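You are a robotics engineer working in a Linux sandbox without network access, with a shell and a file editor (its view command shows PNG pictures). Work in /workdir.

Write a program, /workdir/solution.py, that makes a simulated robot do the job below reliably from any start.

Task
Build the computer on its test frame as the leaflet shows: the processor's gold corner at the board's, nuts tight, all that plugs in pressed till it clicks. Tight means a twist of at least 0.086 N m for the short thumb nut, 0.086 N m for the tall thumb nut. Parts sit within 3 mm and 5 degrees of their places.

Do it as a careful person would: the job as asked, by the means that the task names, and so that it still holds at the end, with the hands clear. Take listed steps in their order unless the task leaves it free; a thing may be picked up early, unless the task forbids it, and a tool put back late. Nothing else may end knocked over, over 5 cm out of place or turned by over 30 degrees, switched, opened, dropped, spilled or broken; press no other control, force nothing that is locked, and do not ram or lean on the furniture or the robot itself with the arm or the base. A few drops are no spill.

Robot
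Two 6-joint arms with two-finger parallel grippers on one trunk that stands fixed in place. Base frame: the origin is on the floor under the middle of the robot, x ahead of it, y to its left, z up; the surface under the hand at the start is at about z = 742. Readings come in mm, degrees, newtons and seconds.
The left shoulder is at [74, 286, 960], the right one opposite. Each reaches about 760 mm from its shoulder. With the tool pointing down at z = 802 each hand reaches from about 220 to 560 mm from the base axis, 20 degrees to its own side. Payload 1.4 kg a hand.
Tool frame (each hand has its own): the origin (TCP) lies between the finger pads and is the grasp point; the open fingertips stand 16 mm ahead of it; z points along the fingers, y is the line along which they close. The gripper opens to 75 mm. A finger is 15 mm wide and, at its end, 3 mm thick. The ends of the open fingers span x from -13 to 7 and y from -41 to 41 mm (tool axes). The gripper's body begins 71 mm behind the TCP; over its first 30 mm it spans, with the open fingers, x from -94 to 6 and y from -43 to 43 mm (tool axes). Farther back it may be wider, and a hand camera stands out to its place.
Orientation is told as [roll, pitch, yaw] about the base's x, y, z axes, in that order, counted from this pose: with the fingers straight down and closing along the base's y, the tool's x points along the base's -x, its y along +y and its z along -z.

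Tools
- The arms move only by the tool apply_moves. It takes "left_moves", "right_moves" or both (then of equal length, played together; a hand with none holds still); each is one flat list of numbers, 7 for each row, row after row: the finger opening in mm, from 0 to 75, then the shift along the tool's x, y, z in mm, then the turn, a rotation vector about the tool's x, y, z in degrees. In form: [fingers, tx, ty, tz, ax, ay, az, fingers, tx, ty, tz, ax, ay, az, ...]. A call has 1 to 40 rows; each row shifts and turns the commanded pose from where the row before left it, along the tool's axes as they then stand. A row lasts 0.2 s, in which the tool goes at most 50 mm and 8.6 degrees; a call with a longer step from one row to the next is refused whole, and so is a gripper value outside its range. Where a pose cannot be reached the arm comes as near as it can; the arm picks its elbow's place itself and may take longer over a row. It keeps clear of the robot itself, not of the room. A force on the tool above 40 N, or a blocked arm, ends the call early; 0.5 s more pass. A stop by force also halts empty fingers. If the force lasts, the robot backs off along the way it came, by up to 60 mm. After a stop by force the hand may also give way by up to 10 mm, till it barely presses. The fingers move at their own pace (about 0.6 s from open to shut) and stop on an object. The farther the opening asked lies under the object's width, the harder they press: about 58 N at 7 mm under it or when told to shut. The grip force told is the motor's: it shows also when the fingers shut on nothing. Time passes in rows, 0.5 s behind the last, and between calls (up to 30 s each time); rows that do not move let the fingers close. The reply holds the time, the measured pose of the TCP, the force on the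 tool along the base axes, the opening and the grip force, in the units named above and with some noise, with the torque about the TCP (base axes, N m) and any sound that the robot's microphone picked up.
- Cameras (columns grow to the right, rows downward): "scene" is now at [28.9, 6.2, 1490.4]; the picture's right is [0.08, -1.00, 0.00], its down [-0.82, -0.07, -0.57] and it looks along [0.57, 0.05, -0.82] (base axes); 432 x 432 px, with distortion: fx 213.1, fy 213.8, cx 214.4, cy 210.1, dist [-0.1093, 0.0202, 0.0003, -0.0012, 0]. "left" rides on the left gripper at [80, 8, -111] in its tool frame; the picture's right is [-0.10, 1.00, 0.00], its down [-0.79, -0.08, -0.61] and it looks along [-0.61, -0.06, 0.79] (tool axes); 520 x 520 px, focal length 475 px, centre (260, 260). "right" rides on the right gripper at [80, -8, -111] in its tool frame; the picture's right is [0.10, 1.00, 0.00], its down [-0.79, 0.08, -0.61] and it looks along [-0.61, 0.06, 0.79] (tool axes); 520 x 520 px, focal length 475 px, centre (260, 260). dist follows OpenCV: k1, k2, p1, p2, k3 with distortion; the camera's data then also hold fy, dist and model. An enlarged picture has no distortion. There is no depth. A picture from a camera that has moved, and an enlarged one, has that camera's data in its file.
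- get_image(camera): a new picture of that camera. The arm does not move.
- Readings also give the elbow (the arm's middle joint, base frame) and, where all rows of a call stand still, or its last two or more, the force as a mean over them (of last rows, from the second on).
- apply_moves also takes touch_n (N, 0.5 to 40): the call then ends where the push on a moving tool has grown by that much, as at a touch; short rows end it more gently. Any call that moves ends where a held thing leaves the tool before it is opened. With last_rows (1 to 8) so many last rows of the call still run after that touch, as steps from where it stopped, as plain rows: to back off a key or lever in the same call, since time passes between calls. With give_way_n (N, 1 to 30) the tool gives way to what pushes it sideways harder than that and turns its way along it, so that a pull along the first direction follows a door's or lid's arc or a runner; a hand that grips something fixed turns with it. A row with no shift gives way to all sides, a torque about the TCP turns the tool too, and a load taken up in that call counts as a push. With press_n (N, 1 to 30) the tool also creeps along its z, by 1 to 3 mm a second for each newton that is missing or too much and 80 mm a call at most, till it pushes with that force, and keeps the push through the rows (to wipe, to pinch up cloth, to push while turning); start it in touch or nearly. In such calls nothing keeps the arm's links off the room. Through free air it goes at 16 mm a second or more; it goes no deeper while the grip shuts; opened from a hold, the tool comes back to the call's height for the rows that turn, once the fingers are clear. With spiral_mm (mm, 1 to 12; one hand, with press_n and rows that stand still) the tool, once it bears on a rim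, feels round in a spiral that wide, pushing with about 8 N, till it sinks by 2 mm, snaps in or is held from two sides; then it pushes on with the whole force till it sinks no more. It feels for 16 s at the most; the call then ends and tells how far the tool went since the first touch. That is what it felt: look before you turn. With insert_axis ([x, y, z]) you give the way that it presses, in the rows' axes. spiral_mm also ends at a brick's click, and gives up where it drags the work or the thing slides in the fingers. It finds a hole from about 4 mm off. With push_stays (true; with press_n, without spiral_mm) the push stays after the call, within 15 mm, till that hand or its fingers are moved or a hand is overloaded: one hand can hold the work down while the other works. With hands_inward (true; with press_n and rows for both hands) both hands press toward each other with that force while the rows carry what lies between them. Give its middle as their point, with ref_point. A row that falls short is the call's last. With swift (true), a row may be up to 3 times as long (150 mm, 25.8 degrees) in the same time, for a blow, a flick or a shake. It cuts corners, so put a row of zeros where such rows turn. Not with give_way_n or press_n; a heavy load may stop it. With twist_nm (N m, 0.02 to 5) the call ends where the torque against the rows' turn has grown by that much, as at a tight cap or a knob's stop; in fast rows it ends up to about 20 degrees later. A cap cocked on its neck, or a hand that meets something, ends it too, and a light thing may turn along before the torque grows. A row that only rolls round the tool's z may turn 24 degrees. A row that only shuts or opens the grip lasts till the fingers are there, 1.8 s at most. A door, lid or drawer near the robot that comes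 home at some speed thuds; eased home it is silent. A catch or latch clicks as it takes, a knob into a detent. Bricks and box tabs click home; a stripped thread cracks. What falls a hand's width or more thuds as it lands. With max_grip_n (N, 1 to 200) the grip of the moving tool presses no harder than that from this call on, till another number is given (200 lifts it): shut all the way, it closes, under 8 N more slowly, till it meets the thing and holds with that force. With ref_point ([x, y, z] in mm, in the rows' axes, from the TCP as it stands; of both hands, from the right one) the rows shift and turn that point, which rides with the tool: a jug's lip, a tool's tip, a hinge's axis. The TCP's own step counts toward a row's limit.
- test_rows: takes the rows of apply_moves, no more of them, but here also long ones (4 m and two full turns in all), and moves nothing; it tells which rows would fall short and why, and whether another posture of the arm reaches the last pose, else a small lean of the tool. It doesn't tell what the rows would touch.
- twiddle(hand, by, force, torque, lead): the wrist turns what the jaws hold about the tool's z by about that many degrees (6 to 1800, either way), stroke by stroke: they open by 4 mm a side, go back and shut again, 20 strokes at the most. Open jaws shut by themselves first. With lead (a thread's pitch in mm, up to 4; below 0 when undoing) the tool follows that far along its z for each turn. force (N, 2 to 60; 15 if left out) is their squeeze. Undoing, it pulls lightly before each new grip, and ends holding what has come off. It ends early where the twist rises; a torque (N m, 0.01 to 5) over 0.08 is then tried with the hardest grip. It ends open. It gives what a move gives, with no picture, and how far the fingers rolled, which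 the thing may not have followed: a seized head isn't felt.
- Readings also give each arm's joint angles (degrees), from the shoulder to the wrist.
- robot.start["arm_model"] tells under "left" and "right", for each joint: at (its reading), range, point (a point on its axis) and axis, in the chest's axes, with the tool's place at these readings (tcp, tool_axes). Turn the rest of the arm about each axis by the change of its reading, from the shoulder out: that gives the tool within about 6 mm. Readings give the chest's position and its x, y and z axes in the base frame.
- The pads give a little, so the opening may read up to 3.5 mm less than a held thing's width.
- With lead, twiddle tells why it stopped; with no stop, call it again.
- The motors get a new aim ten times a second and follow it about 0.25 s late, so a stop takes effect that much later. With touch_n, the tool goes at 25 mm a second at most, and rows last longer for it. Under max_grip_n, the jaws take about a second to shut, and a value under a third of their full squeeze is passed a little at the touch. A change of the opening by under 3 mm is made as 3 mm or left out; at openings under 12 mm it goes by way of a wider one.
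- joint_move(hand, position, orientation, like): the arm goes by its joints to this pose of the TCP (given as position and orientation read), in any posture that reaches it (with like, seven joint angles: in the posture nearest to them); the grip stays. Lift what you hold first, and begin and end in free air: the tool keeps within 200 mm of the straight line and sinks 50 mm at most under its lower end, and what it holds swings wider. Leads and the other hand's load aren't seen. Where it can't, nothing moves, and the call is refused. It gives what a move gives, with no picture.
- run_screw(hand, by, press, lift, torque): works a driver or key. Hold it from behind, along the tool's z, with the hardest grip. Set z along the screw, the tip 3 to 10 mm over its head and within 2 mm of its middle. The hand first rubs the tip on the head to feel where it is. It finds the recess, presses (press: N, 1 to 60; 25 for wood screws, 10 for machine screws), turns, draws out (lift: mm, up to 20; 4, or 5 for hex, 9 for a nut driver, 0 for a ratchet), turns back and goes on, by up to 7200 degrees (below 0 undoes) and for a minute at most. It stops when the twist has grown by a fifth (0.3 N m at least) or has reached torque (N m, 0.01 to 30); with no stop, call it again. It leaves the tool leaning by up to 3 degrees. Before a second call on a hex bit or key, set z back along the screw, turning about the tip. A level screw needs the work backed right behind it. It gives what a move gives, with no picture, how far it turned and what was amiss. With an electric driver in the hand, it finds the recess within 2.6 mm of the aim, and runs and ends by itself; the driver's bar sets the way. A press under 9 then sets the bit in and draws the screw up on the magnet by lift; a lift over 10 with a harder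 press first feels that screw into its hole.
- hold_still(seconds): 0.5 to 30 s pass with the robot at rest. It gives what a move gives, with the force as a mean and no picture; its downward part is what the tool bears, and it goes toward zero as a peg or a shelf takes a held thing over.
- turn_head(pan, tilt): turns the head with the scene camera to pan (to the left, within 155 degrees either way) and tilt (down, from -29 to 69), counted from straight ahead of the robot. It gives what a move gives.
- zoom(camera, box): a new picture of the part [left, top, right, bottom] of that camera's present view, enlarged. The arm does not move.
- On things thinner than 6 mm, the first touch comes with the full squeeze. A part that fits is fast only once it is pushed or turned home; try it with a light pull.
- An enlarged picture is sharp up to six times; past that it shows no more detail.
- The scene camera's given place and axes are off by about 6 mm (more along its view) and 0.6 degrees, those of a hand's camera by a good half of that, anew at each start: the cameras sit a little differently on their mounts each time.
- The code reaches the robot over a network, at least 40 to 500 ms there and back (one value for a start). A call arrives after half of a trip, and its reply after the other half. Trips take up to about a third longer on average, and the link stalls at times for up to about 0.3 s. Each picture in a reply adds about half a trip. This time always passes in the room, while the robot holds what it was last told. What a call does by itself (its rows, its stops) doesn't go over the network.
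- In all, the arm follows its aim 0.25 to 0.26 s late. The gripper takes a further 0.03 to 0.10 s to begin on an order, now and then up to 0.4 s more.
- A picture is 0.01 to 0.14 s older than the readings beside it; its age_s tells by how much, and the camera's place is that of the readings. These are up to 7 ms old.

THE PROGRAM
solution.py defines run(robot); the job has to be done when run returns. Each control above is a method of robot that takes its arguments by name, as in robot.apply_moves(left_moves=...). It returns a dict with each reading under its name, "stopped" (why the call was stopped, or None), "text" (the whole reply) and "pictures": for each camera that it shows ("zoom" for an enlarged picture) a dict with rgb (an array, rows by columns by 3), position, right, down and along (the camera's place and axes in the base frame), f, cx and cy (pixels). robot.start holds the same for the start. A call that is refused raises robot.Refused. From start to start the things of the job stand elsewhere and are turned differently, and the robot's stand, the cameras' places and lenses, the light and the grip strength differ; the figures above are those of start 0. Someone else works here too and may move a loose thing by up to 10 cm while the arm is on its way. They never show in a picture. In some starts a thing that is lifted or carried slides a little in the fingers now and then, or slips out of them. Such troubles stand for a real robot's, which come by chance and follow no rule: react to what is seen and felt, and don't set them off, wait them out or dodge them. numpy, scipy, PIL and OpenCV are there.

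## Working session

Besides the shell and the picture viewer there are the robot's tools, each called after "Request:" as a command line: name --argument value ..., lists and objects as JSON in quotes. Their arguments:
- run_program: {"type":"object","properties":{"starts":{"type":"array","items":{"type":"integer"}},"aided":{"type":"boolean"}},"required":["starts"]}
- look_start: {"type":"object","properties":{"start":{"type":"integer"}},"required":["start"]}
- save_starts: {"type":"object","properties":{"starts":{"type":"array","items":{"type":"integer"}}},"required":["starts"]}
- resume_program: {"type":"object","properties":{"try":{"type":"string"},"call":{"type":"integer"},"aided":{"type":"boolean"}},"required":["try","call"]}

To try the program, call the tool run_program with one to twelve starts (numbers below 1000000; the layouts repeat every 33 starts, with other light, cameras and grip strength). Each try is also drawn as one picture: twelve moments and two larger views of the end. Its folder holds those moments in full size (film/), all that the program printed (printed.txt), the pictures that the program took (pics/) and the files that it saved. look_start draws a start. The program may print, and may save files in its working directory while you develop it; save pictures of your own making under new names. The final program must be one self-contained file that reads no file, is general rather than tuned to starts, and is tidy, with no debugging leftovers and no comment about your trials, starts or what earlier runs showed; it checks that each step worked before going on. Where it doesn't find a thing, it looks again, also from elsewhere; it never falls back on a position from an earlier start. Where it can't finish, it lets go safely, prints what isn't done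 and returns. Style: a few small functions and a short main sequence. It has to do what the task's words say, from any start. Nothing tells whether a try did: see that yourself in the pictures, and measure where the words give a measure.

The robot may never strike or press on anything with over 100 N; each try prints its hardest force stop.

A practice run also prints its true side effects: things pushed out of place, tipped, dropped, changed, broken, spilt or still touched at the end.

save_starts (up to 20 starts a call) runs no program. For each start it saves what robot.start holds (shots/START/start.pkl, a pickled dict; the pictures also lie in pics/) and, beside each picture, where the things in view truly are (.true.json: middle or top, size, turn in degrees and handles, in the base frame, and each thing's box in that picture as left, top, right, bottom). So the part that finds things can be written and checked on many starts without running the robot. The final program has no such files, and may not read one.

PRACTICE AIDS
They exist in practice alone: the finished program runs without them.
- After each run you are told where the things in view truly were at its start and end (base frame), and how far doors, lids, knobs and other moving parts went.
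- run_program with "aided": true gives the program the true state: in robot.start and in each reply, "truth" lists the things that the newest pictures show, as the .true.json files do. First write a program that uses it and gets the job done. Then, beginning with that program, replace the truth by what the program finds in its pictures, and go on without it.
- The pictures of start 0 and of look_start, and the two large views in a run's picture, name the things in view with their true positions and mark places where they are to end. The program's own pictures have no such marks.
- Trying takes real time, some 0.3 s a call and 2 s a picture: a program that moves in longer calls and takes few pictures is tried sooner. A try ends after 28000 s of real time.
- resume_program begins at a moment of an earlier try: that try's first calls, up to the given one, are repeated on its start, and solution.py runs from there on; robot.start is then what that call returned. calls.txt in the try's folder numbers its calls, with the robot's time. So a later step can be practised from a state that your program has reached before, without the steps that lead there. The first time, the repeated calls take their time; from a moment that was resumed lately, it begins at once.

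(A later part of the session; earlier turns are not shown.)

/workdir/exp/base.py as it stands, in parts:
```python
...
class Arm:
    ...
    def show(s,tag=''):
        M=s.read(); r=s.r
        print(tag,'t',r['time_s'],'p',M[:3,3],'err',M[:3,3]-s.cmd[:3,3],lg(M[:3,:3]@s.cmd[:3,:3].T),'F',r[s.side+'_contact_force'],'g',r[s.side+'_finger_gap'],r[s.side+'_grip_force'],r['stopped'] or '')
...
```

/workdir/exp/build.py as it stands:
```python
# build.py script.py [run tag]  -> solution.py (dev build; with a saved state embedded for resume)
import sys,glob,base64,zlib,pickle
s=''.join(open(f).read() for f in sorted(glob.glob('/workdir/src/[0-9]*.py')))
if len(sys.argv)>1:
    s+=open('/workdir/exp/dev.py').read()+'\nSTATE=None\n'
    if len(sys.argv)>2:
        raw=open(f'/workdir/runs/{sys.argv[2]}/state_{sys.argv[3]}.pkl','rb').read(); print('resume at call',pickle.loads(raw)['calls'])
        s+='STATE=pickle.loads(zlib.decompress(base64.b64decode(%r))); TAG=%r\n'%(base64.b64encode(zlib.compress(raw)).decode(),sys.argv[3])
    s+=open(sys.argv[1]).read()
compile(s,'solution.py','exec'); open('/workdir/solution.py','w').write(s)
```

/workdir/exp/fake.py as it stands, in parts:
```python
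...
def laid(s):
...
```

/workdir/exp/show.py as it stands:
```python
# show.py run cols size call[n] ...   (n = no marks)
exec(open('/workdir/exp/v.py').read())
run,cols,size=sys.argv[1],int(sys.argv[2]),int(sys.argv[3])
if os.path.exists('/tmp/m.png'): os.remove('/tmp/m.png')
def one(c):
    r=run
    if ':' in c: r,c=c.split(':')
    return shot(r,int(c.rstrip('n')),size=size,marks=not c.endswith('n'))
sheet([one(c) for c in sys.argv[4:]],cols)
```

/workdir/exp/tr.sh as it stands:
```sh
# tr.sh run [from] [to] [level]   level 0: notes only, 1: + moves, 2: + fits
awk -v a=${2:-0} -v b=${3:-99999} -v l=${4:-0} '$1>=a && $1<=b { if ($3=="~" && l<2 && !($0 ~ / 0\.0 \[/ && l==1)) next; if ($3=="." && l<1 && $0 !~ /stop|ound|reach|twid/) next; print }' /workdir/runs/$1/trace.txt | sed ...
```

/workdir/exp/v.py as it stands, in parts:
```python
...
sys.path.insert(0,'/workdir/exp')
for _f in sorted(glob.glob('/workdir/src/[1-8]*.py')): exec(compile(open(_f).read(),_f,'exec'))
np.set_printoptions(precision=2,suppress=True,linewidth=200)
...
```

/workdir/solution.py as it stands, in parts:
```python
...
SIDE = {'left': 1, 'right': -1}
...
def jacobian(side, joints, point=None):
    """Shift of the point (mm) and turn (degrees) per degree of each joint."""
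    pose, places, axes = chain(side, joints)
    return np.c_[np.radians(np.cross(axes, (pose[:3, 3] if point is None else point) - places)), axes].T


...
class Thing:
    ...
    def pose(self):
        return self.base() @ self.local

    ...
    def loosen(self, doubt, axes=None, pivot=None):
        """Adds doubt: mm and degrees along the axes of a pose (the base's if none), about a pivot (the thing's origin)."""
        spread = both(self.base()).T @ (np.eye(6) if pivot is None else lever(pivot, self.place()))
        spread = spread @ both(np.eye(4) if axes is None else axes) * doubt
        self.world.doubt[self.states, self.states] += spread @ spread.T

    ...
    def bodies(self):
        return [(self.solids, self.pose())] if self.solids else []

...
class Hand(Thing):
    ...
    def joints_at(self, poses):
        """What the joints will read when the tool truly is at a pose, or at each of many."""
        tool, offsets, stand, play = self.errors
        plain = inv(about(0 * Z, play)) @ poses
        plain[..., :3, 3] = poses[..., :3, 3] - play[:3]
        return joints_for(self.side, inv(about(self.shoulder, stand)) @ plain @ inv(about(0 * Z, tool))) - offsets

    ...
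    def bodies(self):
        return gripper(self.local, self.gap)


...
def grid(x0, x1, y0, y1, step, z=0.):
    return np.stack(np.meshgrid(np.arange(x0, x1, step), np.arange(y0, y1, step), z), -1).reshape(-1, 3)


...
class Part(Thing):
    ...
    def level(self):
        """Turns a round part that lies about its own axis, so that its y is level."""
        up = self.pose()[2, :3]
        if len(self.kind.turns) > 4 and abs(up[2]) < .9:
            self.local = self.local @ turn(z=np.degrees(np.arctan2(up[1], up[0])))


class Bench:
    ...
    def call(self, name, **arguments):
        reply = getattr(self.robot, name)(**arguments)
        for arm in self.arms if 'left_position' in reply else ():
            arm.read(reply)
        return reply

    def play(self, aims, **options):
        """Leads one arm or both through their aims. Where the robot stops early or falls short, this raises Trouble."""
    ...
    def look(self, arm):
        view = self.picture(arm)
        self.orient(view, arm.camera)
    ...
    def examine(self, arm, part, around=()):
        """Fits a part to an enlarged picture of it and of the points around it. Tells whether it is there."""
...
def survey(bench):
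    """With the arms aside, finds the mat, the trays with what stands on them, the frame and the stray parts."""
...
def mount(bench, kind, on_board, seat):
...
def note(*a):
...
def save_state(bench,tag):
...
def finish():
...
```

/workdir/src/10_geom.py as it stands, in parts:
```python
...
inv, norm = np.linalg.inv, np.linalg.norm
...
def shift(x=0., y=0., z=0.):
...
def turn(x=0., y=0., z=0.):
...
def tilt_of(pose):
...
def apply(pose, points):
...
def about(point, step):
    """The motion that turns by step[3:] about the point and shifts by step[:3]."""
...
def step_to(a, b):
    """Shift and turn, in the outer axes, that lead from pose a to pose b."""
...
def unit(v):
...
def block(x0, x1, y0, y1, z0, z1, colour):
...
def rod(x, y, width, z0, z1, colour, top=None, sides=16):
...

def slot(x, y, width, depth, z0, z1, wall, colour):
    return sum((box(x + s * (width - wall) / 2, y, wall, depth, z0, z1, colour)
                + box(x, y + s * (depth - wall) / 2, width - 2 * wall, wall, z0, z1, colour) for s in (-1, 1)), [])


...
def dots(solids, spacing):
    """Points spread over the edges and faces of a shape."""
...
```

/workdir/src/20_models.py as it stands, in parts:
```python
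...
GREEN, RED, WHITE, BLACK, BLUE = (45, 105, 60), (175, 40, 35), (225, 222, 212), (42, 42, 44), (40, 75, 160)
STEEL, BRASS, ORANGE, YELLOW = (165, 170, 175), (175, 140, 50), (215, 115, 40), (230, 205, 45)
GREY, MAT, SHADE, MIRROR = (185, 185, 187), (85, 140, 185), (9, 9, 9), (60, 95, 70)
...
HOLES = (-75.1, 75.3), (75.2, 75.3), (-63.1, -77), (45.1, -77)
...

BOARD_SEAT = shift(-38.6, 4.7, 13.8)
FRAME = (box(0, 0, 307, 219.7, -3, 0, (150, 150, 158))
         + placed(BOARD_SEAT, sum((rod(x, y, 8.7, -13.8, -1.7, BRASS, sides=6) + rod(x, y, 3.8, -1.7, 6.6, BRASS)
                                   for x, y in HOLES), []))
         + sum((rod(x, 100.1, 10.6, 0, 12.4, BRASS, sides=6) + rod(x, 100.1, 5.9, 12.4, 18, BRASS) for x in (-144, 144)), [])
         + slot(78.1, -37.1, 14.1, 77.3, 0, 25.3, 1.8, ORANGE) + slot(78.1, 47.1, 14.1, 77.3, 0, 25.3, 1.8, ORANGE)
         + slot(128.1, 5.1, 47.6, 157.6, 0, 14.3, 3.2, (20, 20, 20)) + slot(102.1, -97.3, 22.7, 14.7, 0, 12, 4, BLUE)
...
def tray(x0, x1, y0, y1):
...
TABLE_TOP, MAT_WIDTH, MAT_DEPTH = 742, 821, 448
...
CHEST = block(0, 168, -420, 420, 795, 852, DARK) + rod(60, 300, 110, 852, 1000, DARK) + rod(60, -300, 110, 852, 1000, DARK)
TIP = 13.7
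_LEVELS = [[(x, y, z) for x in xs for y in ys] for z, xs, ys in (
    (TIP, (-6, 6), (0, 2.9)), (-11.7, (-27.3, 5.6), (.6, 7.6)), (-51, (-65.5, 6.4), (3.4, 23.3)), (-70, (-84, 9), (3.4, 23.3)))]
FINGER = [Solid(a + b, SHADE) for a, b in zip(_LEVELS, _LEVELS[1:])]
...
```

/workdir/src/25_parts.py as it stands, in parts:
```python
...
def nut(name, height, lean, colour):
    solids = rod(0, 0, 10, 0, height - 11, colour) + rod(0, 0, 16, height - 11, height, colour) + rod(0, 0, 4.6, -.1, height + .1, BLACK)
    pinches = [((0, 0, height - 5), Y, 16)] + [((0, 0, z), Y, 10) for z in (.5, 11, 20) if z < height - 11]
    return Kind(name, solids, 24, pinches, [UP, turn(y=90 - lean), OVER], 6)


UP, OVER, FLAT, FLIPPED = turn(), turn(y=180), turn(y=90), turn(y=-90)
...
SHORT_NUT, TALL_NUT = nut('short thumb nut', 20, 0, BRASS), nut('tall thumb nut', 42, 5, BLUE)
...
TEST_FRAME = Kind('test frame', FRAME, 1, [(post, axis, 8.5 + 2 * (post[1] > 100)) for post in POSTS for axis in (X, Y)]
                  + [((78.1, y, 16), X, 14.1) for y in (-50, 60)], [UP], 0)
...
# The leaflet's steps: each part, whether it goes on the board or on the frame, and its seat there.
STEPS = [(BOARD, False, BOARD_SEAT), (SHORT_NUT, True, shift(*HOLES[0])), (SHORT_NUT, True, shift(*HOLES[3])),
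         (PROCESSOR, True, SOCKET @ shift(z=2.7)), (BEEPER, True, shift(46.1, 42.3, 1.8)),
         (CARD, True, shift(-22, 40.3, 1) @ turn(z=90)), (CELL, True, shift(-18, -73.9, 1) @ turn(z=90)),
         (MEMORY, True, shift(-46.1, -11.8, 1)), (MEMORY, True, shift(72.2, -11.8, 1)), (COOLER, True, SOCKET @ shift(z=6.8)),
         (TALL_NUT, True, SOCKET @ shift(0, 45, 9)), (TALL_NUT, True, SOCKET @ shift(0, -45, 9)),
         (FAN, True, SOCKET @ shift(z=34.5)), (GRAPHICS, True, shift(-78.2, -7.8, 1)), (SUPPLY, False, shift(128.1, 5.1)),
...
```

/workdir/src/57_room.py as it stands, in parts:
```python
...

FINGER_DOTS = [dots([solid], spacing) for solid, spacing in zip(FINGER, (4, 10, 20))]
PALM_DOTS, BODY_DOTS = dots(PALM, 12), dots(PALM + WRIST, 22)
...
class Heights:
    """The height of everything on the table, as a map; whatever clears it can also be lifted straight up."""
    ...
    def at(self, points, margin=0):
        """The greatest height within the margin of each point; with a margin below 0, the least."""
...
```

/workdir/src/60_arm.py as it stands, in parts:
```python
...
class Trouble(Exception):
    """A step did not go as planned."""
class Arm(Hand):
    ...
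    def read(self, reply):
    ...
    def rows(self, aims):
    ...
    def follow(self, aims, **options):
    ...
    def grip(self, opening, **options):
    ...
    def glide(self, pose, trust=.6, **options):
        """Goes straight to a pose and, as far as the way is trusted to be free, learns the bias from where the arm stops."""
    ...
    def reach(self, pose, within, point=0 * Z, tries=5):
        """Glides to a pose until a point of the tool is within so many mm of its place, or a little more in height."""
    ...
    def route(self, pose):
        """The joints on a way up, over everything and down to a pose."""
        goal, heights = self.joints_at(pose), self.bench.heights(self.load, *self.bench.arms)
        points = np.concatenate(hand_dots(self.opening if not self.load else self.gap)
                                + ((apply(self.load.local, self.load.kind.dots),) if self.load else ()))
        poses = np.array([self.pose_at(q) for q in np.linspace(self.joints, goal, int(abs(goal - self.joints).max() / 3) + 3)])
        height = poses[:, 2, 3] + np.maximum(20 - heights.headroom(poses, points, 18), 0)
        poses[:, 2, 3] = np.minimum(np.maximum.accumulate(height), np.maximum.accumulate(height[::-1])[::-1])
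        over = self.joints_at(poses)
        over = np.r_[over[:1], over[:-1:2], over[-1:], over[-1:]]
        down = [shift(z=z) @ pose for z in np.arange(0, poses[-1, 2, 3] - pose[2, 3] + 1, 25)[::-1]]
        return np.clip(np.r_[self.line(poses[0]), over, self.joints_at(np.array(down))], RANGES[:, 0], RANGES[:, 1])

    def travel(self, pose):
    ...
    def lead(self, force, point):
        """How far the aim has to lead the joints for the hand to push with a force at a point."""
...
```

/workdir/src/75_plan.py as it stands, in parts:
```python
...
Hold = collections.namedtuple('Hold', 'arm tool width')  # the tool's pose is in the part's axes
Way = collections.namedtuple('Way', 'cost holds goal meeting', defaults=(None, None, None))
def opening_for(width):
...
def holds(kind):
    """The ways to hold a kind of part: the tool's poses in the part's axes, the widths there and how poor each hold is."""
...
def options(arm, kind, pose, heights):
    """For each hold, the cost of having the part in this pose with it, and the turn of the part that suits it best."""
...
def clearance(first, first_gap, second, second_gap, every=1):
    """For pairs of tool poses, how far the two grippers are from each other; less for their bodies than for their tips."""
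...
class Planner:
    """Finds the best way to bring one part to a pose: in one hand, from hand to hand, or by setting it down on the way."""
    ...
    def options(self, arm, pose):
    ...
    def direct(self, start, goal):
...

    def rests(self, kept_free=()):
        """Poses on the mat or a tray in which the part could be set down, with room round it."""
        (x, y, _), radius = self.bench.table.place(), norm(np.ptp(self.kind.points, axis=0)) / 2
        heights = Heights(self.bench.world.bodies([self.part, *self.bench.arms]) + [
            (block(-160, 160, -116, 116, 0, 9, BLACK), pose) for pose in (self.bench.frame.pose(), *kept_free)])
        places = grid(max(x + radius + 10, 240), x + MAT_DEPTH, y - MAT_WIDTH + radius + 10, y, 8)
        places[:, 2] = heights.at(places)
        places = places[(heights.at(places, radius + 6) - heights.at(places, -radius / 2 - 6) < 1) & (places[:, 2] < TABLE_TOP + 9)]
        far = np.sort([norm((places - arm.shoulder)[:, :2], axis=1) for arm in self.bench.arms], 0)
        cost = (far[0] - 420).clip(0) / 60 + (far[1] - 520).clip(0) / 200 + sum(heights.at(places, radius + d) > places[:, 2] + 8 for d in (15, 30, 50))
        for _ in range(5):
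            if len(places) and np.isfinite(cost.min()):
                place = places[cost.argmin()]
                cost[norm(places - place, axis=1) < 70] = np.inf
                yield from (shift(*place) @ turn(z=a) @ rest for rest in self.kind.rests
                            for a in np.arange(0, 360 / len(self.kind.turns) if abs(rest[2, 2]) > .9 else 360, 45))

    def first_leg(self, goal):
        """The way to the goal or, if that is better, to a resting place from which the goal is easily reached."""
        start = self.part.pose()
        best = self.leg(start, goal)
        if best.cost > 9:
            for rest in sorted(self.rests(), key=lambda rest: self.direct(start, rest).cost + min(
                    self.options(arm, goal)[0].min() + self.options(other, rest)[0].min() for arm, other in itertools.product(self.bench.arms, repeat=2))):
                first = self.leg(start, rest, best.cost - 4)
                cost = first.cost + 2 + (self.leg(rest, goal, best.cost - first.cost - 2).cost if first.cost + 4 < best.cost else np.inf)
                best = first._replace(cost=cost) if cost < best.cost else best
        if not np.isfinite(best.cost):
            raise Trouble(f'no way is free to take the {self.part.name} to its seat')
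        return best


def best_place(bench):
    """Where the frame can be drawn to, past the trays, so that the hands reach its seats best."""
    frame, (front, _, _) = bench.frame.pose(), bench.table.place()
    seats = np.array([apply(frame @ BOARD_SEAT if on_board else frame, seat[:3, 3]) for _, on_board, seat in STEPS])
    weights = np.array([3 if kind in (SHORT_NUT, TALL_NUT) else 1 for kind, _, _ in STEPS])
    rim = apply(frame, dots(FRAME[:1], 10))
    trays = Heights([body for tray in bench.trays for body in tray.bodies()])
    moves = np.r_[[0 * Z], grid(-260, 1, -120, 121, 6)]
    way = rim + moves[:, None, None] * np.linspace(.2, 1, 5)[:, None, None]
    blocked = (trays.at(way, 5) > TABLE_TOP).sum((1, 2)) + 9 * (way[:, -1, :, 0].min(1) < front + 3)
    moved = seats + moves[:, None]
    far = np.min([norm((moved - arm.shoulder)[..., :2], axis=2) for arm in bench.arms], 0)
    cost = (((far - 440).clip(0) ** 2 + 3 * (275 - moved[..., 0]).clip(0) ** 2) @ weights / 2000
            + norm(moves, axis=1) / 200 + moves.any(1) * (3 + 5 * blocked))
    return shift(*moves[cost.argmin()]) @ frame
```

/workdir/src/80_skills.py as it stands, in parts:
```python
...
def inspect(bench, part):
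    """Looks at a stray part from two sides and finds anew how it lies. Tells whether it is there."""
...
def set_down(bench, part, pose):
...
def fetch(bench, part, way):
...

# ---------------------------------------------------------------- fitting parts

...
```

View /tmp/m.png

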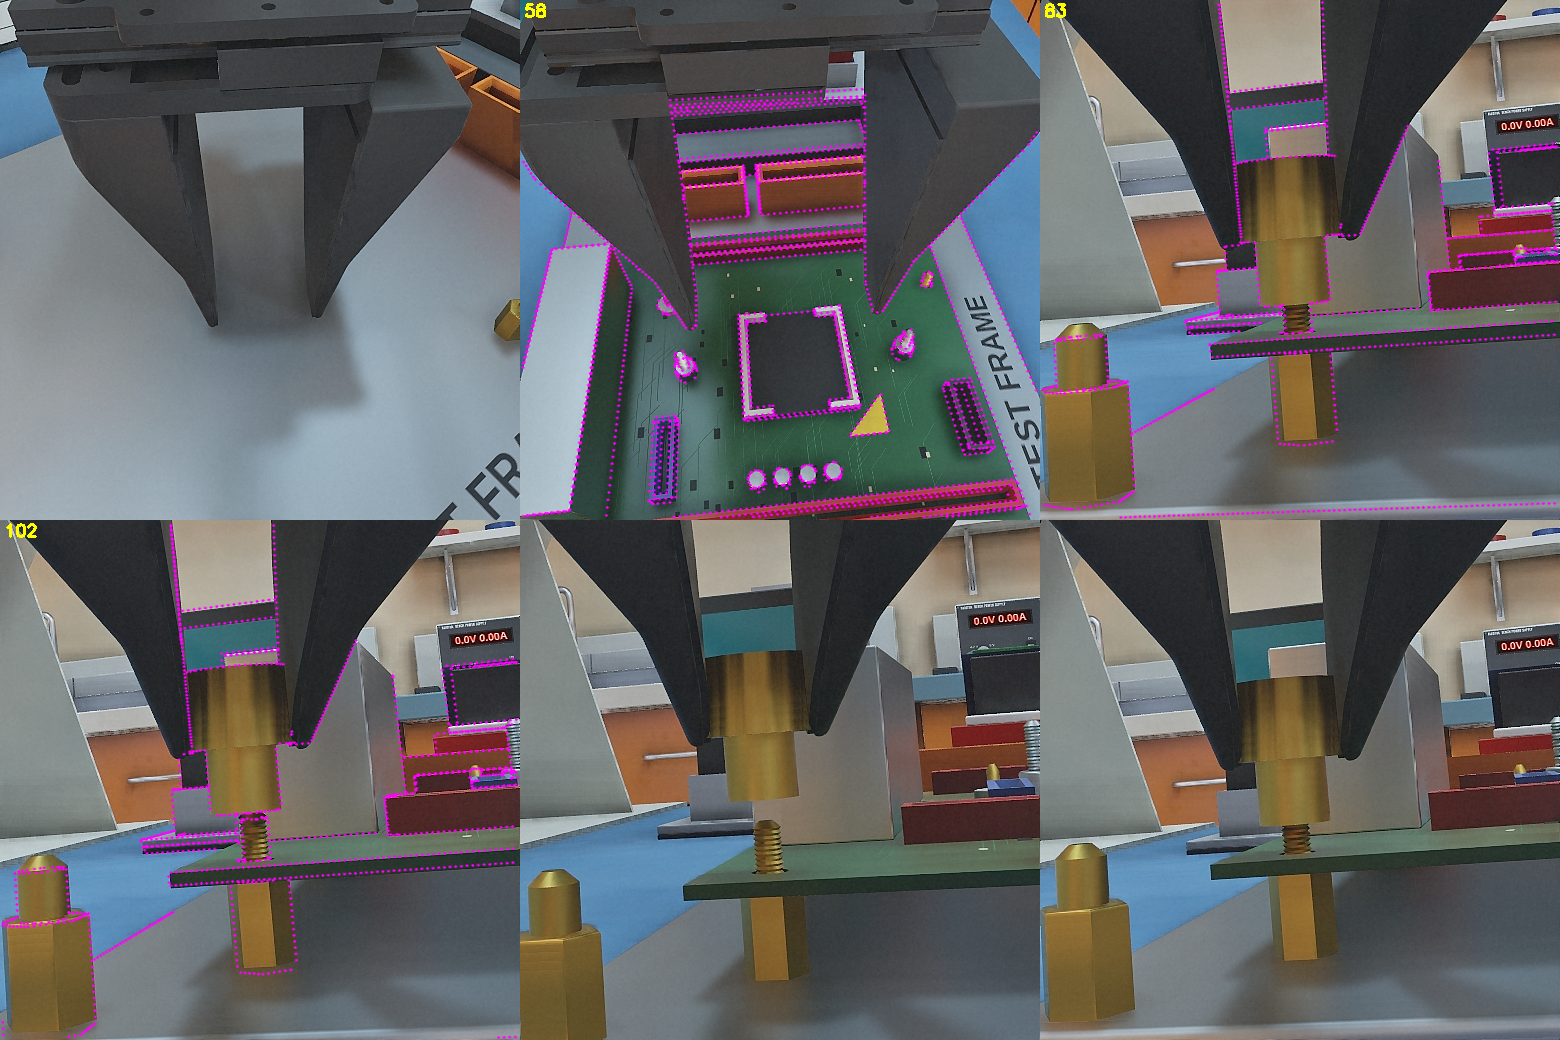

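```bash
cd /workdir
python - <<'E'
def sub(f,*pairs):
    s=open('/workdir/src/'+f).read()
    for a,b in zip(pairs[::2],pairs[1::2]):
        assert a in s,(f,a); s=s.replace(a,b)
    open('/workdir/src/'+f,'w').write(s)
open('/workdir/exp/ed.py','w').write('''def sub(f,*pairs):
    s=open('/workdir/src/'+f).read()
    for a,b in zip(pairs[::2],pairs[1::2]):
        assert a in s,(f,a); s=s.replace(a,b)
    open('/workdir/src/'+f,'w').write(s)
def between(f,a,b,new):
    s=open('/workdir/src/'+f).read(); i=s.index(a); j=s.index(b,i+1) if b else len(s)
    open('/workdir/src/'+f,'w').write(s[:i]+new+s[j:])
''')
exec(open('/workdir/exp/ed.py').read())
sub('20_models.py',"shift(-38.6, 4.7, 13.8)","shift(-38.6, 4.7, 15.6)",
 """rod(x, y, 8.7, -13.8, -1.7, BRASS, sides=6) + rod(x, y, 3.8, -1.7, 6.6, BRASS)
                                   for x, y in HOLES), []))""","""rod(x, y, 8.4, -15.6, -1.7, BRASS) + pin(x, y, 3.9, -1.7, top, BRASS)
                                   for (x, y), top in zip(HOLES, (7.3, 3, 3, 7.3))), []))""",
 "rod(x, 100.1, 10.6, 0, 12.4, BRASS, sides=6) + rod(x, 100.1, 5.9, 12.4, 18, BRASS)","rod(x, 100.1, 10.6, 0, 12.4, BRASS) + pin(x, 100.1, 5.9, 12.4, 19.5, BRASS)",
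 "TIP = 13.7\n","TIP = 16.3\n","(TIP, (-6, 6), (0, 2.9))","(13.7, (-6, 6), (0, 2.9))")
sub('10_geom.py',"def slot(","""def pin(x, y, width, z0, z1, colour):
    return rod(x, y, width, z0, z1 - width / 4, colour) + rod(x, y, width, z1 - width / 4, z1, colour, width / 2)


def slot(""")
sub('57_room.py',"FINGER_DOTS = [dots([solid], spacing) for solid, spacing in zip(FINGER, (4, 10, 20))]",
 "FINGER_DOTS = [dots(FINGER[:1] + block(-7, 7, 0, 3, 12, TIP, SHADE), 4), dots(FINGER[1:2], 10), dots(FINGER[2:], 20)]")
sub('60_arm.py',"np.arange(0, poses[-1, 2, 3] - pose[2, 3] + 1, 25)[::-1]]","np.arange(0, max(poses[-1, 2, 3] - pose[2, 3], 1), 25)[::-1]]")
sub('25_parts.py',"[UP, turn(y=90 - lean), OVER], 6)","[UP, turn(y=90 - lean), OVER], 7.3)")
between('75_plan.py',"    def rests(self","    def first_leg",'''    def rests(self, kept_free=()):
        """Poses on the mat or a tray in which the part could be set down, with room round it."""
        kind, (x, y, _) = self.kind, self.bench.table.place()
        heights = Heights(self.bench.world.bodies([self.part, *self.bench.arms]) + [
            (block(-160, 160, -116, 116, 0, 9, BLACK), pose) for pose in (self.bench.frame.pose(), *kept_free)])
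        places = grid(max(x + 35, 230), x + MAT_DEPTH, y - MAT_WIDTH + 35, y, 8)
        places[:, 2] = heights.at(places)
        places = places[(places[:, 2] - heights.at(places, -min(np.ptp(kind.points[:, :2]) / 2 + 8, 24)) < 1) & (places[:, 2] < TABLE_TOP + 9)]
        far = np.sort([norm((places - arm.shoulder)[:, :2], axis=1) for arm in self.bench.arms], 0)
        for rest in kind.rests:
            for angle in np.arange(0, 360 / len(kind.turns) if abs(rest[2, 2]) > .9 else 360, 45):
                points = apply(turn(z=angle) @ rest, kind.dots) * [1, 1, 0]
                points = points[np.unique(points // 10, axis=0, return_index=True)[1]]
                cost = (far[0] - 420).clip(0) / 60 + (far[1] - 520).clip(0) / 200 + (300 - places[:, 0]).clip(0) / 60
                for margin, over, price in ((10, 1, np.inf), (18, 8, 1), (35, 15, 1), (60, 30, 1)):
                    cost += np.where(heights.at(places[:, None] + points, margin).max(1) > places[:, 2] + over, price, 0)
                for _ in range(4):
                    if np.isfinite(cost).any():
                        place = places[cost.argmin()]
                        cost[norm(places - place, axis=1) < 80] = np.inf
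                        yield shift(*place) @ turn(z=angle) @ rest

''')
between('75_plan.py',"def best_place",None,'''def swept(bench, part, moves):
    """Whether the frame would touch a part if it were drawn by each of these moves."""
    points = apply(part.pose(), part.kind.dots[::5]) - moves[:, None, None] * np.linspace(.1, 1, 7)[:, None, None]
    return (abs(apply(inv(bench.frame.pose()), points)[..., :2]) < (162, 118)).all(-1).any((1, 2))


def best_move(bench):
    """How to draw the frame, past the trays, so that the hands reach its seats best."""
    frame, (front, _, _) = bench.frame.pose(), bench.table.place()
    seats = np.array([apply(frame @ BOARD_SEAT if on_board else frame, seat[:3, 3]) for _, on_board, seat in STEPS])
    weights = np.array([3 if kind in (SHORT_NUT, TALL_NUT) else 1 for kind, _, _ in STEPS])
    trays = Heights([body for tray in bench.trays for body in tray.bodies()])
    moves = np.r_[[0 * Z], grid(-260, 1, -120, 121, 6)]
    way = apply(frame, dots(FRAME[:1], 10)) + moves[:, None, None] * np.linspace(.2, 1, 5)[:, None, None]
    blocked = ((trays.at(way, 5) > TABLE_TOP).sum((1, 2)) + 9 * (way[:, -1, :, 0].min(1) < front + 3)
               + 1.5 * sum(swept(bench, part, moves) for part in bench.parts if part.solids and not part.parent))
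    moved = seats + moves[:, None]
    far = np.min([norm((moved - arm.shoulder)[..., :2], axis=2) for arm in bench.arms], 0)
    cost = (((far - 440).clip(0) ** 2 + 3 * (275 - moved[..., 0]).clip(0) ** 2) @ weights / 2000
            + norm(moves, axis=1) / 200 + moves.any(1) * (3 + 5 * blocked))
    return moves[cost.argmin()]


def handles(bench, move):
    """A hold on the frame for each hand, on either side of the line along which it is to move."""
    (tools, widths, _), frame, costs = holds(TEST_FRAME), bench.frame.pose(), []
    heights = Heights(bench.world.bodies([bench.frame, *bench.arms]) + [(FRAME[:1], pose) for pose in (frame, shift(*move) @ frame)])
    for arm in bench.arms:
        aside = apply(frame @ tools[0] @ inv(tools[0]), tools[:, :3, 3] + TIP * tools[:, :3, 2]) - frame[:3, 3]
        aside = aside @ unit(np.cross(move, Z)) * SIDE[arm.side]
        cost = sum(options(arm, TEST_FRAME, shift(*part * move) @ frame, heights)[0] for part in (0, 1)) + 100 / aside.clip(1)
        depth = tools[:, 2, 3] + TIP * tools[:, 2, 2]
        costs.append(cost + abs(depth - np.where(widths > 12, 12, 7)) / 4)
    a, b = (np.ravel(k) for k in np.meshgrid(*(np.argsort(cost)[:60] for cost in costs)))
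    cost = costs[0][a] + costs[1][b] + np.where(clearance(tools[a], 26, tools[b], 26, 5) > 12, 0, np.inf)
    if not np.isfinite(cost.min()):
        raise Trouble('the hands cannot take hold of the frame')
    return [Hold(arm, tools[k[cost.argmin()]], widths[k[cost.argmin()]]) for arm, k in zip(bench.arms, (a, b))]
''')
sub('75_plan.py',"apply(frame @ tools[0] @ inv(tools[0]), tools","apply(frame, tools")
sub('80_skills.py',"# ---------------------------------------------------------------- fitting parts",'''def clear_away(bench, part, move):
    """Sets a part down out of the way of the frame."""
    if not inspect(bench, part):
        raise Trouble(f'the {part.name} is not where it was')
    part.level()
    planner = Planner(bench, part)
    rests = planner.rests([shift(*k * move) @ bench.frame.pose() for k in (.25, .5, .75, 1)])
    way = min((planner.direct(part.pose(), rest) for rest in rests), key=lambda way: way.cost, default=Way(np.inf))
    if not np.isfinite(way.cost):
        raise Trouble(f'there is no place for the {part.name}')
    fetch(bench, part, way)
    set_down(bench, part, way.goal)


def draw_frame(bench, move):
    """Draws the frame over the mat with both hands, pulling the harder the more it lags."""
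    frame, pair = bench.frame, handles(bench, move)
    note('handles', move, [(h.width, h.tool[:3, 3], round(180 - tilt_of(h.tool))) for h in pair])
    for arm, tool, width in pair:
        arm.opening = opening_for(width + 2)
        arm.travel(shift(z=45) @ frame.pose() @ tool)
        bench.look(arm)
        arm.glide(shift(z=20) @ frame.pose() @ tool)
        bench.look(arm)
        arm.reach(frame.pose() @ tool, 2, TIP * Z, 3)
    for arm in bench.arms:
        arm.grip(0)
    if not all(width - 4.5 < arm.gap < width + 2 for arm, _, width in pair):
        raise Trouble('the fingers missed the frame')
    starts, pulls = [arm.pose() for arm in bench.arms], [4 * unit(move) for _ in pair]
    for part in np.r_[np.linspace(0, 1, int(norm(move) / 20) + 2)[1:], 1, 1]:
        targets = [shift(*part * move) @ start for start in starts]
        bench.play({arm: np.linspace(arm.aim, arm.joints_at(target) + arm.bias + arm.lead(pull, apply(arm.pose(), TIP * Z)), 5)[1:]
                    for arm, target, pull in zip(bench.arms, targets, pulls)})
        lags = [(apply(target, TIP * Z) - apply(arm.pose(), TIP * Z)) * [1, 1, 0] for arm, target in zip(bench.arms, targets)]
        pulls = [(pull + .1 * lag).clip(-13, 13) for pull, lag in zip(pulls, lags)]
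        note('  lag', *lags, *pulls)
        if part == 1 and max(map(norm, lags)) < 5:
            break
    before, after = (np.array([apply(pose, TIP * Z) for pose in poses]) for poses in (starts, [arm.pose() for arm in bench.arms]))
    angle = np.degrees(np.arcsin(np.cross(unit(before[1] - before[0]), unit(after[1] - after[0]))[2]))
    frame.local = about(before.mean(0), np.r_[(after - before).mean(0)[:2], 0, 0, 0, angle]) @ frame.local
    frame.loosen((3, 3, .2, .05, .05, 1.5))
    bench.play({arm: np.linspace(arm.aim, arm.joints + arm.bias, 4)[1:] for arm in bench.arms})
    for arm, _, width in pair:
        arm.grip(opening_for(width + 2))
    for arm in bench.arms:
        arm.glide(shift(z=60) @ arm.pose(), 1)
        bench.look(arm)


def bring_frame_near(bench):
    move = best_move(bench)
    if move.any():
        for part in bench.parts:
            if part.solids and not part.parent and swept(bench, part, move[None])[0]:
                clear_away(bench, part, move)
        draw_frame(bench, move)


# ---------------------------------------------------------------- fitting parts''')
sub('25_parts.py',"(SHORT_NUT, True, shift(*HOLES[0])), (SHORT_NUT, True, shift(*HOLES[3])),","*[(SHORT_NUT, False, BOARD_SEAT @ shift(*HOLES[k])) for k in (0, 3)],")
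E
cat > exp/r2.py <<'E'
def trials(bench,part,parent,seat):
    arm,entry=part.parent,part.kind.entry; rng=np.random.default_rng(1)
    tool=lambda h,o=(0,0): parent.pose()@shift(*o,h)@seat@inv(part.local)
    offset=lambda: step_to(seat,inv(parent.pose())@part.pose())[:3]
    watch=lambda: bench.examine(arm,part,apply(parent.pose()@seat,grid(-25,26,-25,26,50)))
    arm.travel(tool(entry+20)); bench.look(arm); bench.examine(arm,part); arm.glide(tool(entry+4)); watch()
    save_state(bench,'hover')
    def wiggle(N,L,r,circles):
        q=arm.joints_at(tool(3,o))+arm.bias; p=part.place(); Ji=inv(jacobian(arm.side,arm.joints,p))[:,:3]; rows=[q,q+arm.lead(-N*Z,p)]
        n=6*circles
        for k in range(n):
            a=np.radians(65*k); v=np.array([np.cos(a),np.sin(a),0]); g=min(1,.4+k/(n*.6))
            rows.append(q+arm.lead(-N*Z+L*g*v,p)+Ji@v*r*g+.35*np.clip(Ji@v/.05,-1,1))
        rows.append(q+arm.lead(-N*Z,p))
        arm.follow(rows)
    for t in range(32):
        S=t%4; a=rng.uniform(0,7); o=np.array([np.cos(a),np.sin(a)])*[0,1,0,2,0,1.5,1,2][t//4]
        watch(); arm.reach(tool(entry+2,o),.9,part.local[:3,3],3); a0=offset(); bias=arm.bias.copy()
        try:
            if S==0: arm.glide(tool(1,o),0)
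            if S==1: wiggle(2,1.2,1.5,2)
            if S==2: wiggle(3,2.5,2.5,3)
            if S==3:
                arm.glide(tool(5,o),0)
                bench.call('apply_moves',**{arm.side+'_moves':[0]*7},press_n=3,spiral_mm=3,insert_axis=[float(v) for v in arm.pose()[:3,:3].T@-Z]); arm.aim=arm.joints+arm.bias
        except Trouble as e: note('trouble',e)
        a1=offset(); watch(); note('T',S,norm(o).round(1),a0,a1,offset(),'IN' if offset()[2]<5.3 else '')
        arm.glide(shift(z=10)@arm.pose(),1); part.loosen((.3,.1,.3,.3,1,.3),arm.pose(),arm.place()); arm.glide(tool(entry+4))
_insert=insert
def insert(bench,part,parent,seat):
    if part.kind is SHORT_NUT: trials(bench,part,parent,seat)
    _insert(bench,part,parent,seat)
def run(robot):
    try:
        bench=Bench(robot); survey(bench); save_state(bench,'s')
        bring_frame_near(bench)
        for i,step in enumerate(STEPS[:2]):
            note('STEP',i,step[0].name); save_state(bench,str(i))
            mount(bench,*step)
    except Exception:
        print(traceback.format_exc()[-500:])
    finish()
E
cat > /tmp/a.py <<'E'
exec(open('exp/v.py').read()); exec(open('exp/fake.py').read())
for s in map(int,sys.argv[1:]):
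    b=laid(s); t=time.time(); m=best_move(b); o='%d %s '%(s,m)
    if m.any():
        for p in b.parts:
            if p.solids and not p.parent and p.stray and swept(b,p,m[None])[0]:
                pl=Planner(b,p); R=list(pl.rests([shift(*k*m)@b.frame.pose() for k in (.25,.5,.75,1)])); w=min((pl.direct(p.pose(),r) for r in R),key=lambda w:w.cost,default=Way(np.inf))
                o+='clear %s %d %.1f %s; '%(p.name,len(R),w.cost,w.goal[:3,3].round() if R else '')
                if R: p.local=w.goal
        try: o+=str([(float(h.width),h.tool[:3,3].round().tolist(),round(180-tilt_of(h.tool))) for h in handles(b,m)])
        except Trouble as e: o+=str(e)
    print(o,'%.0fs'%(time.time()-t))
E
bash exp/par.sh /tmp/a.py "0 1 2 3 4 5" "6 7 8 9 10 11"
```

```text
0 [-20.  18.   0.] [(10.5, [-144.0, 96.0, 22.0], 15), (14.1, [78.0, -51.0, 28.0], 5)] 6s
1 [-80.  30.   0.] [(8.5, [34.0, 80.0, 22.0], 10), (8.5, [-102.0, -72.0, 22.0], 0)] 2s
2 [-56.  24.   0.] [(14.1, [78.0, -48.0, 28.0], 10), (10.5, [-144.0, 100.0, 22.0], 0)] 2s
3 [-170.   36.    0.] clear cooler fan 5 0.9 [ 329. -303.  748.]; [(8.5, [-106.0, -72.0, 22.0], 15), (14.1, [78.0, -51.0, 28.0], 5)] 3s
4 [-152.   12.    0.] clear beeper 40 1.0 [395. 285. 764.]; [(8.5, [-102.0, -75.0, 22.0], 10), (14.1, [78.0, -54.0, 28.0], 20)] 7s
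5 [-176.   12.    0.] clear beeper 40 1.1 [285. 125. 758.]; [(8.5, [-105.0, -72.0, 22.0], 10), (14.1, [78.0, -51.0, 28.0], 5)] 7s
6 [-62.  42.   0.] [(8.5, [28.0, 80.0, 20.0], 30), (8.5, [-102.0, -72.0, 22.0], 0)] 5s
7 [-182.   12.    0.] [(8.5, [-103.0, -72.0, 22.0], 5), (14.1, [78.0, -53.0, 28.0], 15)] 2s
8 [-26. -54.   0.] [(10.5, [-144.0, 100.0, 22.0], 0), (14.1, [78.0, -53.0, 28.0], 15)] 2s
9 [-92.  30.   0.] clear cooler fan 8 0.8 [ 363. -209.  748.]; [(8.5, [-102.0, -72.0, 22.0], 0), (14.1, [78.0, -51.0, 28.0], 5)] 3s
10 [-134.   12.    0.] clear finned cooler 8 1.0 [377. -97. 748.]; [(8.5, [-102.0, -72.0, 22.0], 0), (14.1, [78.0, -57.0, 26.0], 35)] 4s
11 [-134.   48.    0.] clear beeper 40 1.1 [433. 175. 754.]; [(8.5, [-102.0, -75.0, 22.0], 10), (14.1, [78.0, -52.0, 28.0], 10)] 6s
```

```bash
cd /workdir && python exp/build.py exp/r2.py
```

```text
(no output)
```

Request:
run_program --starts '[0,7,9]'

```text
start 0: the program ran to its end; ended at 557 s after 361 calls; force stops 0; side effects: none; picture: runs/015_start0/film.png
truly, at the start (base frame, mm): test frame middle [434.0, 8.0, 758.0], turned -88.0 degrees; main board middle [531.0, 303.0, 779.0], turned -87.0 degrees; processor middle [304.0, 235.0, 758.0], turned 3.0 degrees; finned cooler middle [246.0, 104.0, 759.0], turned -43.0 degrees; power supply middle [370.0, -347.0, 788.0], turned -89.0 degrees; tall thumb nut middle [427.0, 414.0, 752.0], turned 89.0 degrees; memory module middle [434.0, -189.0, 766.0], turned -91.0 degrees; solid state drive middle [579.0, -192.0, 798.0], turned -91.0 degrees; aerial middle [592.0, -298.0, 802.0], turned -91.0 degrees; tall thumb nut middle [386.0, 284.0, 754.0], turned -167.0 degrees; memory module middle [433.0, -231.0, 766.0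], turned -91.0 degrees; solid state drive middle [578.0, -237.0, 798.0], turned -91.0 degrees; aerial middle [591.0, -353.0, 802.0], turned -91.0 degrees; graphics card middle [432.0, -278.0, 782.0], turned -91.0 degrees; cooler fan middle [298.0, -266.0, 755.0], turned -143.0 degrees; beeper middle [614.0, 121.0, 748.0], turned -38.0 degrees
truly, at the end (base frame, mm): test frame middle [414.0, 31.0, 758.0], turned -86.0 degrees; main board middle [416.0, 70.0, 779.0], turned -87.0 degrees; processor middle [304.0, 235.0, 758.0], turned 3.0 degrees; finned cooler middle [246.0, 104.0, 759.0], turned -43.0 degrees; power supply middle [370.0, -347.0, 788.0], turned -89.0 degrees; tall thumb nut middle [427.0, 414.0, 752.0], turned 86.0 degrees; memory module middle [434.0, -189.0, 766.0], turned -91.0 degrees; solid state drive middle [579.0, -192.0, 798.0], turned -91.0 degrees; aerial middle [592.0, -298.0, 802.0], turned -91.0 degrees; short thumb nut middle [485.0, 168.0, 760.0], turned 131.0 degrees; tall thumb nut middle [386.0, 284.0, 754.0], turned -167.0 degrees; memory module middle [433.0, -231.0, 766.0], turned -91.0 degrees; solid state drive middle [578.0, -237.0, 798.0], turned -91.0 degrees; aerial middle [591.0, -353.0, 802.0], turned -91.0 degrees; graphics card middle [432.0, -278.0, 782.0], turned -91.0 degrees; cooler fan middle [298.0, -266.0, 755.0], turned -143.0 degrees
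Traceback (most recent call last):
  File "solution.py", line 1711, in run
    mount(bench,*step)
    ~~~~~^^^^^^^^^^^^^
  File "solution.py", line 1624, in mount
    tighten(bench, part)
    ~~~~~~~^^^^^^^^^^^^^
  File "solution.py", line 1578, in tighten
    raise Trouble(f'no hand can turn the {part.name}')
<run_path>.Trouble: no hand can turn the short thumb nut

start 7: the program ran to its end; ended at 87 s after 41 calls; force stops 0; side effects: wpc frame is still touched; picture: runs/015_start7/film.png
truly, at the start (base frame, mm): test frame middle [552.0, 3.0, 758.0], turned -90.0 degrees; main board middle [576.0, 278.0, 779.0], turned -91.0 degrees; processor middle [346.0, 227.0, 758.0], turned -1.0 degrees; finned cooler middle [316.0, -231.0, 765.0], turned 175.0 degrees; power supply middle [485.0, -353.0, 788.0], turned -91.0 degrees; tall thumb nut middle [402.0, 392.0, 753.0], turned 104.0 degrees; memory module middle [472.0, -192.0, 766.0], turned -91.0 degrees; solid state drive middle [617.0, -194.0, 798.0], turned -91.0 degrees; aerial middle [631.0, -299.0, 802.0], turned -91.0 degrees; short thumb nut middle [363.0, 346.0, 755.0], turned -94.0 degrees; tall thumb nut middle [467.0, 325.0, 754.0], turned -172.0 degrees; memory module middle [472.0, -234.0, 766.0], turned -91.0 degrees; solid state drive middle [617.0, -239.0, 798.0], turned -91.0 degrees; aerial middle [630.0, -354.0, 802.0], turned -91.0 degrees; graphics card middle [471.0, -281.0, 782.0], turned -91.0 degrees; cooler fan middle [335.0, -346.0, 755.0], turned -91.0 degrees
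truly, at the end (base frame, mm): test frame middle [370.0, 14.0, 758.0], turned -89.0 degrees; main board middle [576.0, 278.0, 779.0], turned -91.0 degrees; processor middle [346.0, 227.0, 758.0], turned -1.0 degrees; finned cooler middle [316.0, -231.0, 765.0], turned 175.0 degrees; power supply middle [485.0, -353.0, 788.0], turned -91.0 degrees; memory module middle [472.0, -192.0, 766.0], turned -91.0 degrees; solid state drive middle [617.0, -194.0, 798.0], turned -91.0 degrees; aerial middle [631.0, -299.0, 802.0], turned -91.0 degrees; solid state drive middle [617.0, -239.0, 798.0], turned -91.0 degrees; aerial middle [630.0, -354.0, 802.0], turned -91.0 degrees; cooler fan middle [335.0, -346.0, 755.0], turned -91.0 degrees; board holder middle [491.0, 280.0, 752.0], turned -91.0 degrees; card holder middle [481.0, -277.0, 757.0], turned -91.0 degrees
^
  File "solution.py", line 1520, in bring_frame_near
    draw_frame(bench, move)
    ~~~~~~~~~~^^^^^^^^^^^^^
  File "solution.py", line 1506, in draw_frame
    bench.play({arm: np.linspace(arm.aim, arm.joints + arm.bias, 4)[1:] for arm in bench.arms})
    ~~~~~~~~~~^^^^^^^^^^^^^^^^^^^^^^^^^^^^^^^^^^^^^^^^^^^^^^^^^^^^^^^^^^^^^^^^^^^^^^^^^^^^^^^^^
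  File "solution.py", line 1008, in play
    raise Trouble(reply['stopped'] or 'a pose was out of reach')
<run_path>.Trouble: a pose was out of reach

start 9: the program ran to its end; ended at 61 s after 23 calls; force stops 0; side effects: none; picture: runs/015_start9/film.png
truly, at the start (base frame, mm): test frame middle [512.0, 2.0, 758.0], turned -92.0 degrees; main board middle [618.0, 293.0, 779.0], turned -91.0 degrees; processor middle [386.0, 244.0, 758.0], turned -1.0 degrees; finned cooler middle [358.0, -304.0, 765.0], turned -140.0 degrees; power supply middle [540.0, -354.0, 788.0], turned -90.0 degrees; short thumb nut middle [379.0, 361.0, 756.0], turned -11.0 degrees; tall thumb nut middle [404.0, 419.0, 748.0], turned -124.0 degrees; memory module middle [525.0, -192.0, 766.0], turned -90.0 degrees; solid state drive middle [670.0, -193.0, 798.0], turned -90.0 degrees; aerial middle [685.0, -298.0, 802.0], turned -90.0 degrees; short thumb nut middle [328.0, 318.0, 750.0], turned -14.0 degrees; tall thumb nut middle [500.0, 341.0, 755.0], turned -146.0 degrees; memory module middle [525.0, -234.0, 766.0], turned -90.0 degrees; solid state drive middle [670.0, -238.0, 798.0], turned -90.0 degrees; graphics card middle [525.0, -281.0, 782.0], turned -90.0 degrees; cooler fan middle [339.0, -110.0, 749.0], turned -107.0 degrees
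truly, at the end (base frame, mm): test frame middle [512.0, 2.0, 758.0], turned -92.0 degrees; main board middle [618.0, 293.0, 779.0], turned -91.0 degrees; processor middle [386.0, 244.0, 758.0], turned -1.0 degrees; finned cooler middle [358.0, -304.0, 765.0], turned -140.0 degrees; short thumb nut middle [379.0, 361.0, 756.0], turned -11.0 degrees; tall thumb nut middle [404.0, 419.0, 748.0], turned -124.0 degrees; solid state drive middle [670.0, -193.0, 798.0], turned -90.0 degrees; aerial middle [685.0, -298.0, 802.0], turned -90.0 degrees; short thumb nut middle [328.0, 318.0, 750.0], turned -14.0 degrees; tall thumb nut middle [500.0, 341.0, 755.0], turned -146.0 degrees; solid state drive middle [670.0, -238.0, 798.0], turned -90.0 degrees; aerial middle [685.0, -353.0, 802.0], turned -90.0 degrees; cooler fan middle [339.0, -110.0, 749.0], turned -107.0 degrees; clock cell middle [441.0, 369.0, 758.0], turned -91.0 degrees; wireless card middle [440.0, 307.0, 763.0], turned -91.0 degrees; beeper middle [469.0, 363.0, 754.0], turned -112.0 degrees
^^^^^^^
  File "solution.py", line 1519, in bring_frame_near
    clear_away(bench, part, move)
    ~~~~~~~~~~^^^^^^^^^^^^^^^^^^^
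  File "solution.py", line 1473, in clear_away
    fetch(bench, part, way)
    ~~~~~^^^^^^^^^^^^^^^^^^
  File "solution.py", line 1458, in fetch
    take(bench, part, way.holds[0])
    ~~~~^^^^^^^^^^^^^^^^^^^^^^^^^^^
  File "solution.py", line 1405, in take
    raise Trouble(f'the {part.name} is not where it was')
<run_path>.Trouble: the cooler fan is not where it was
```

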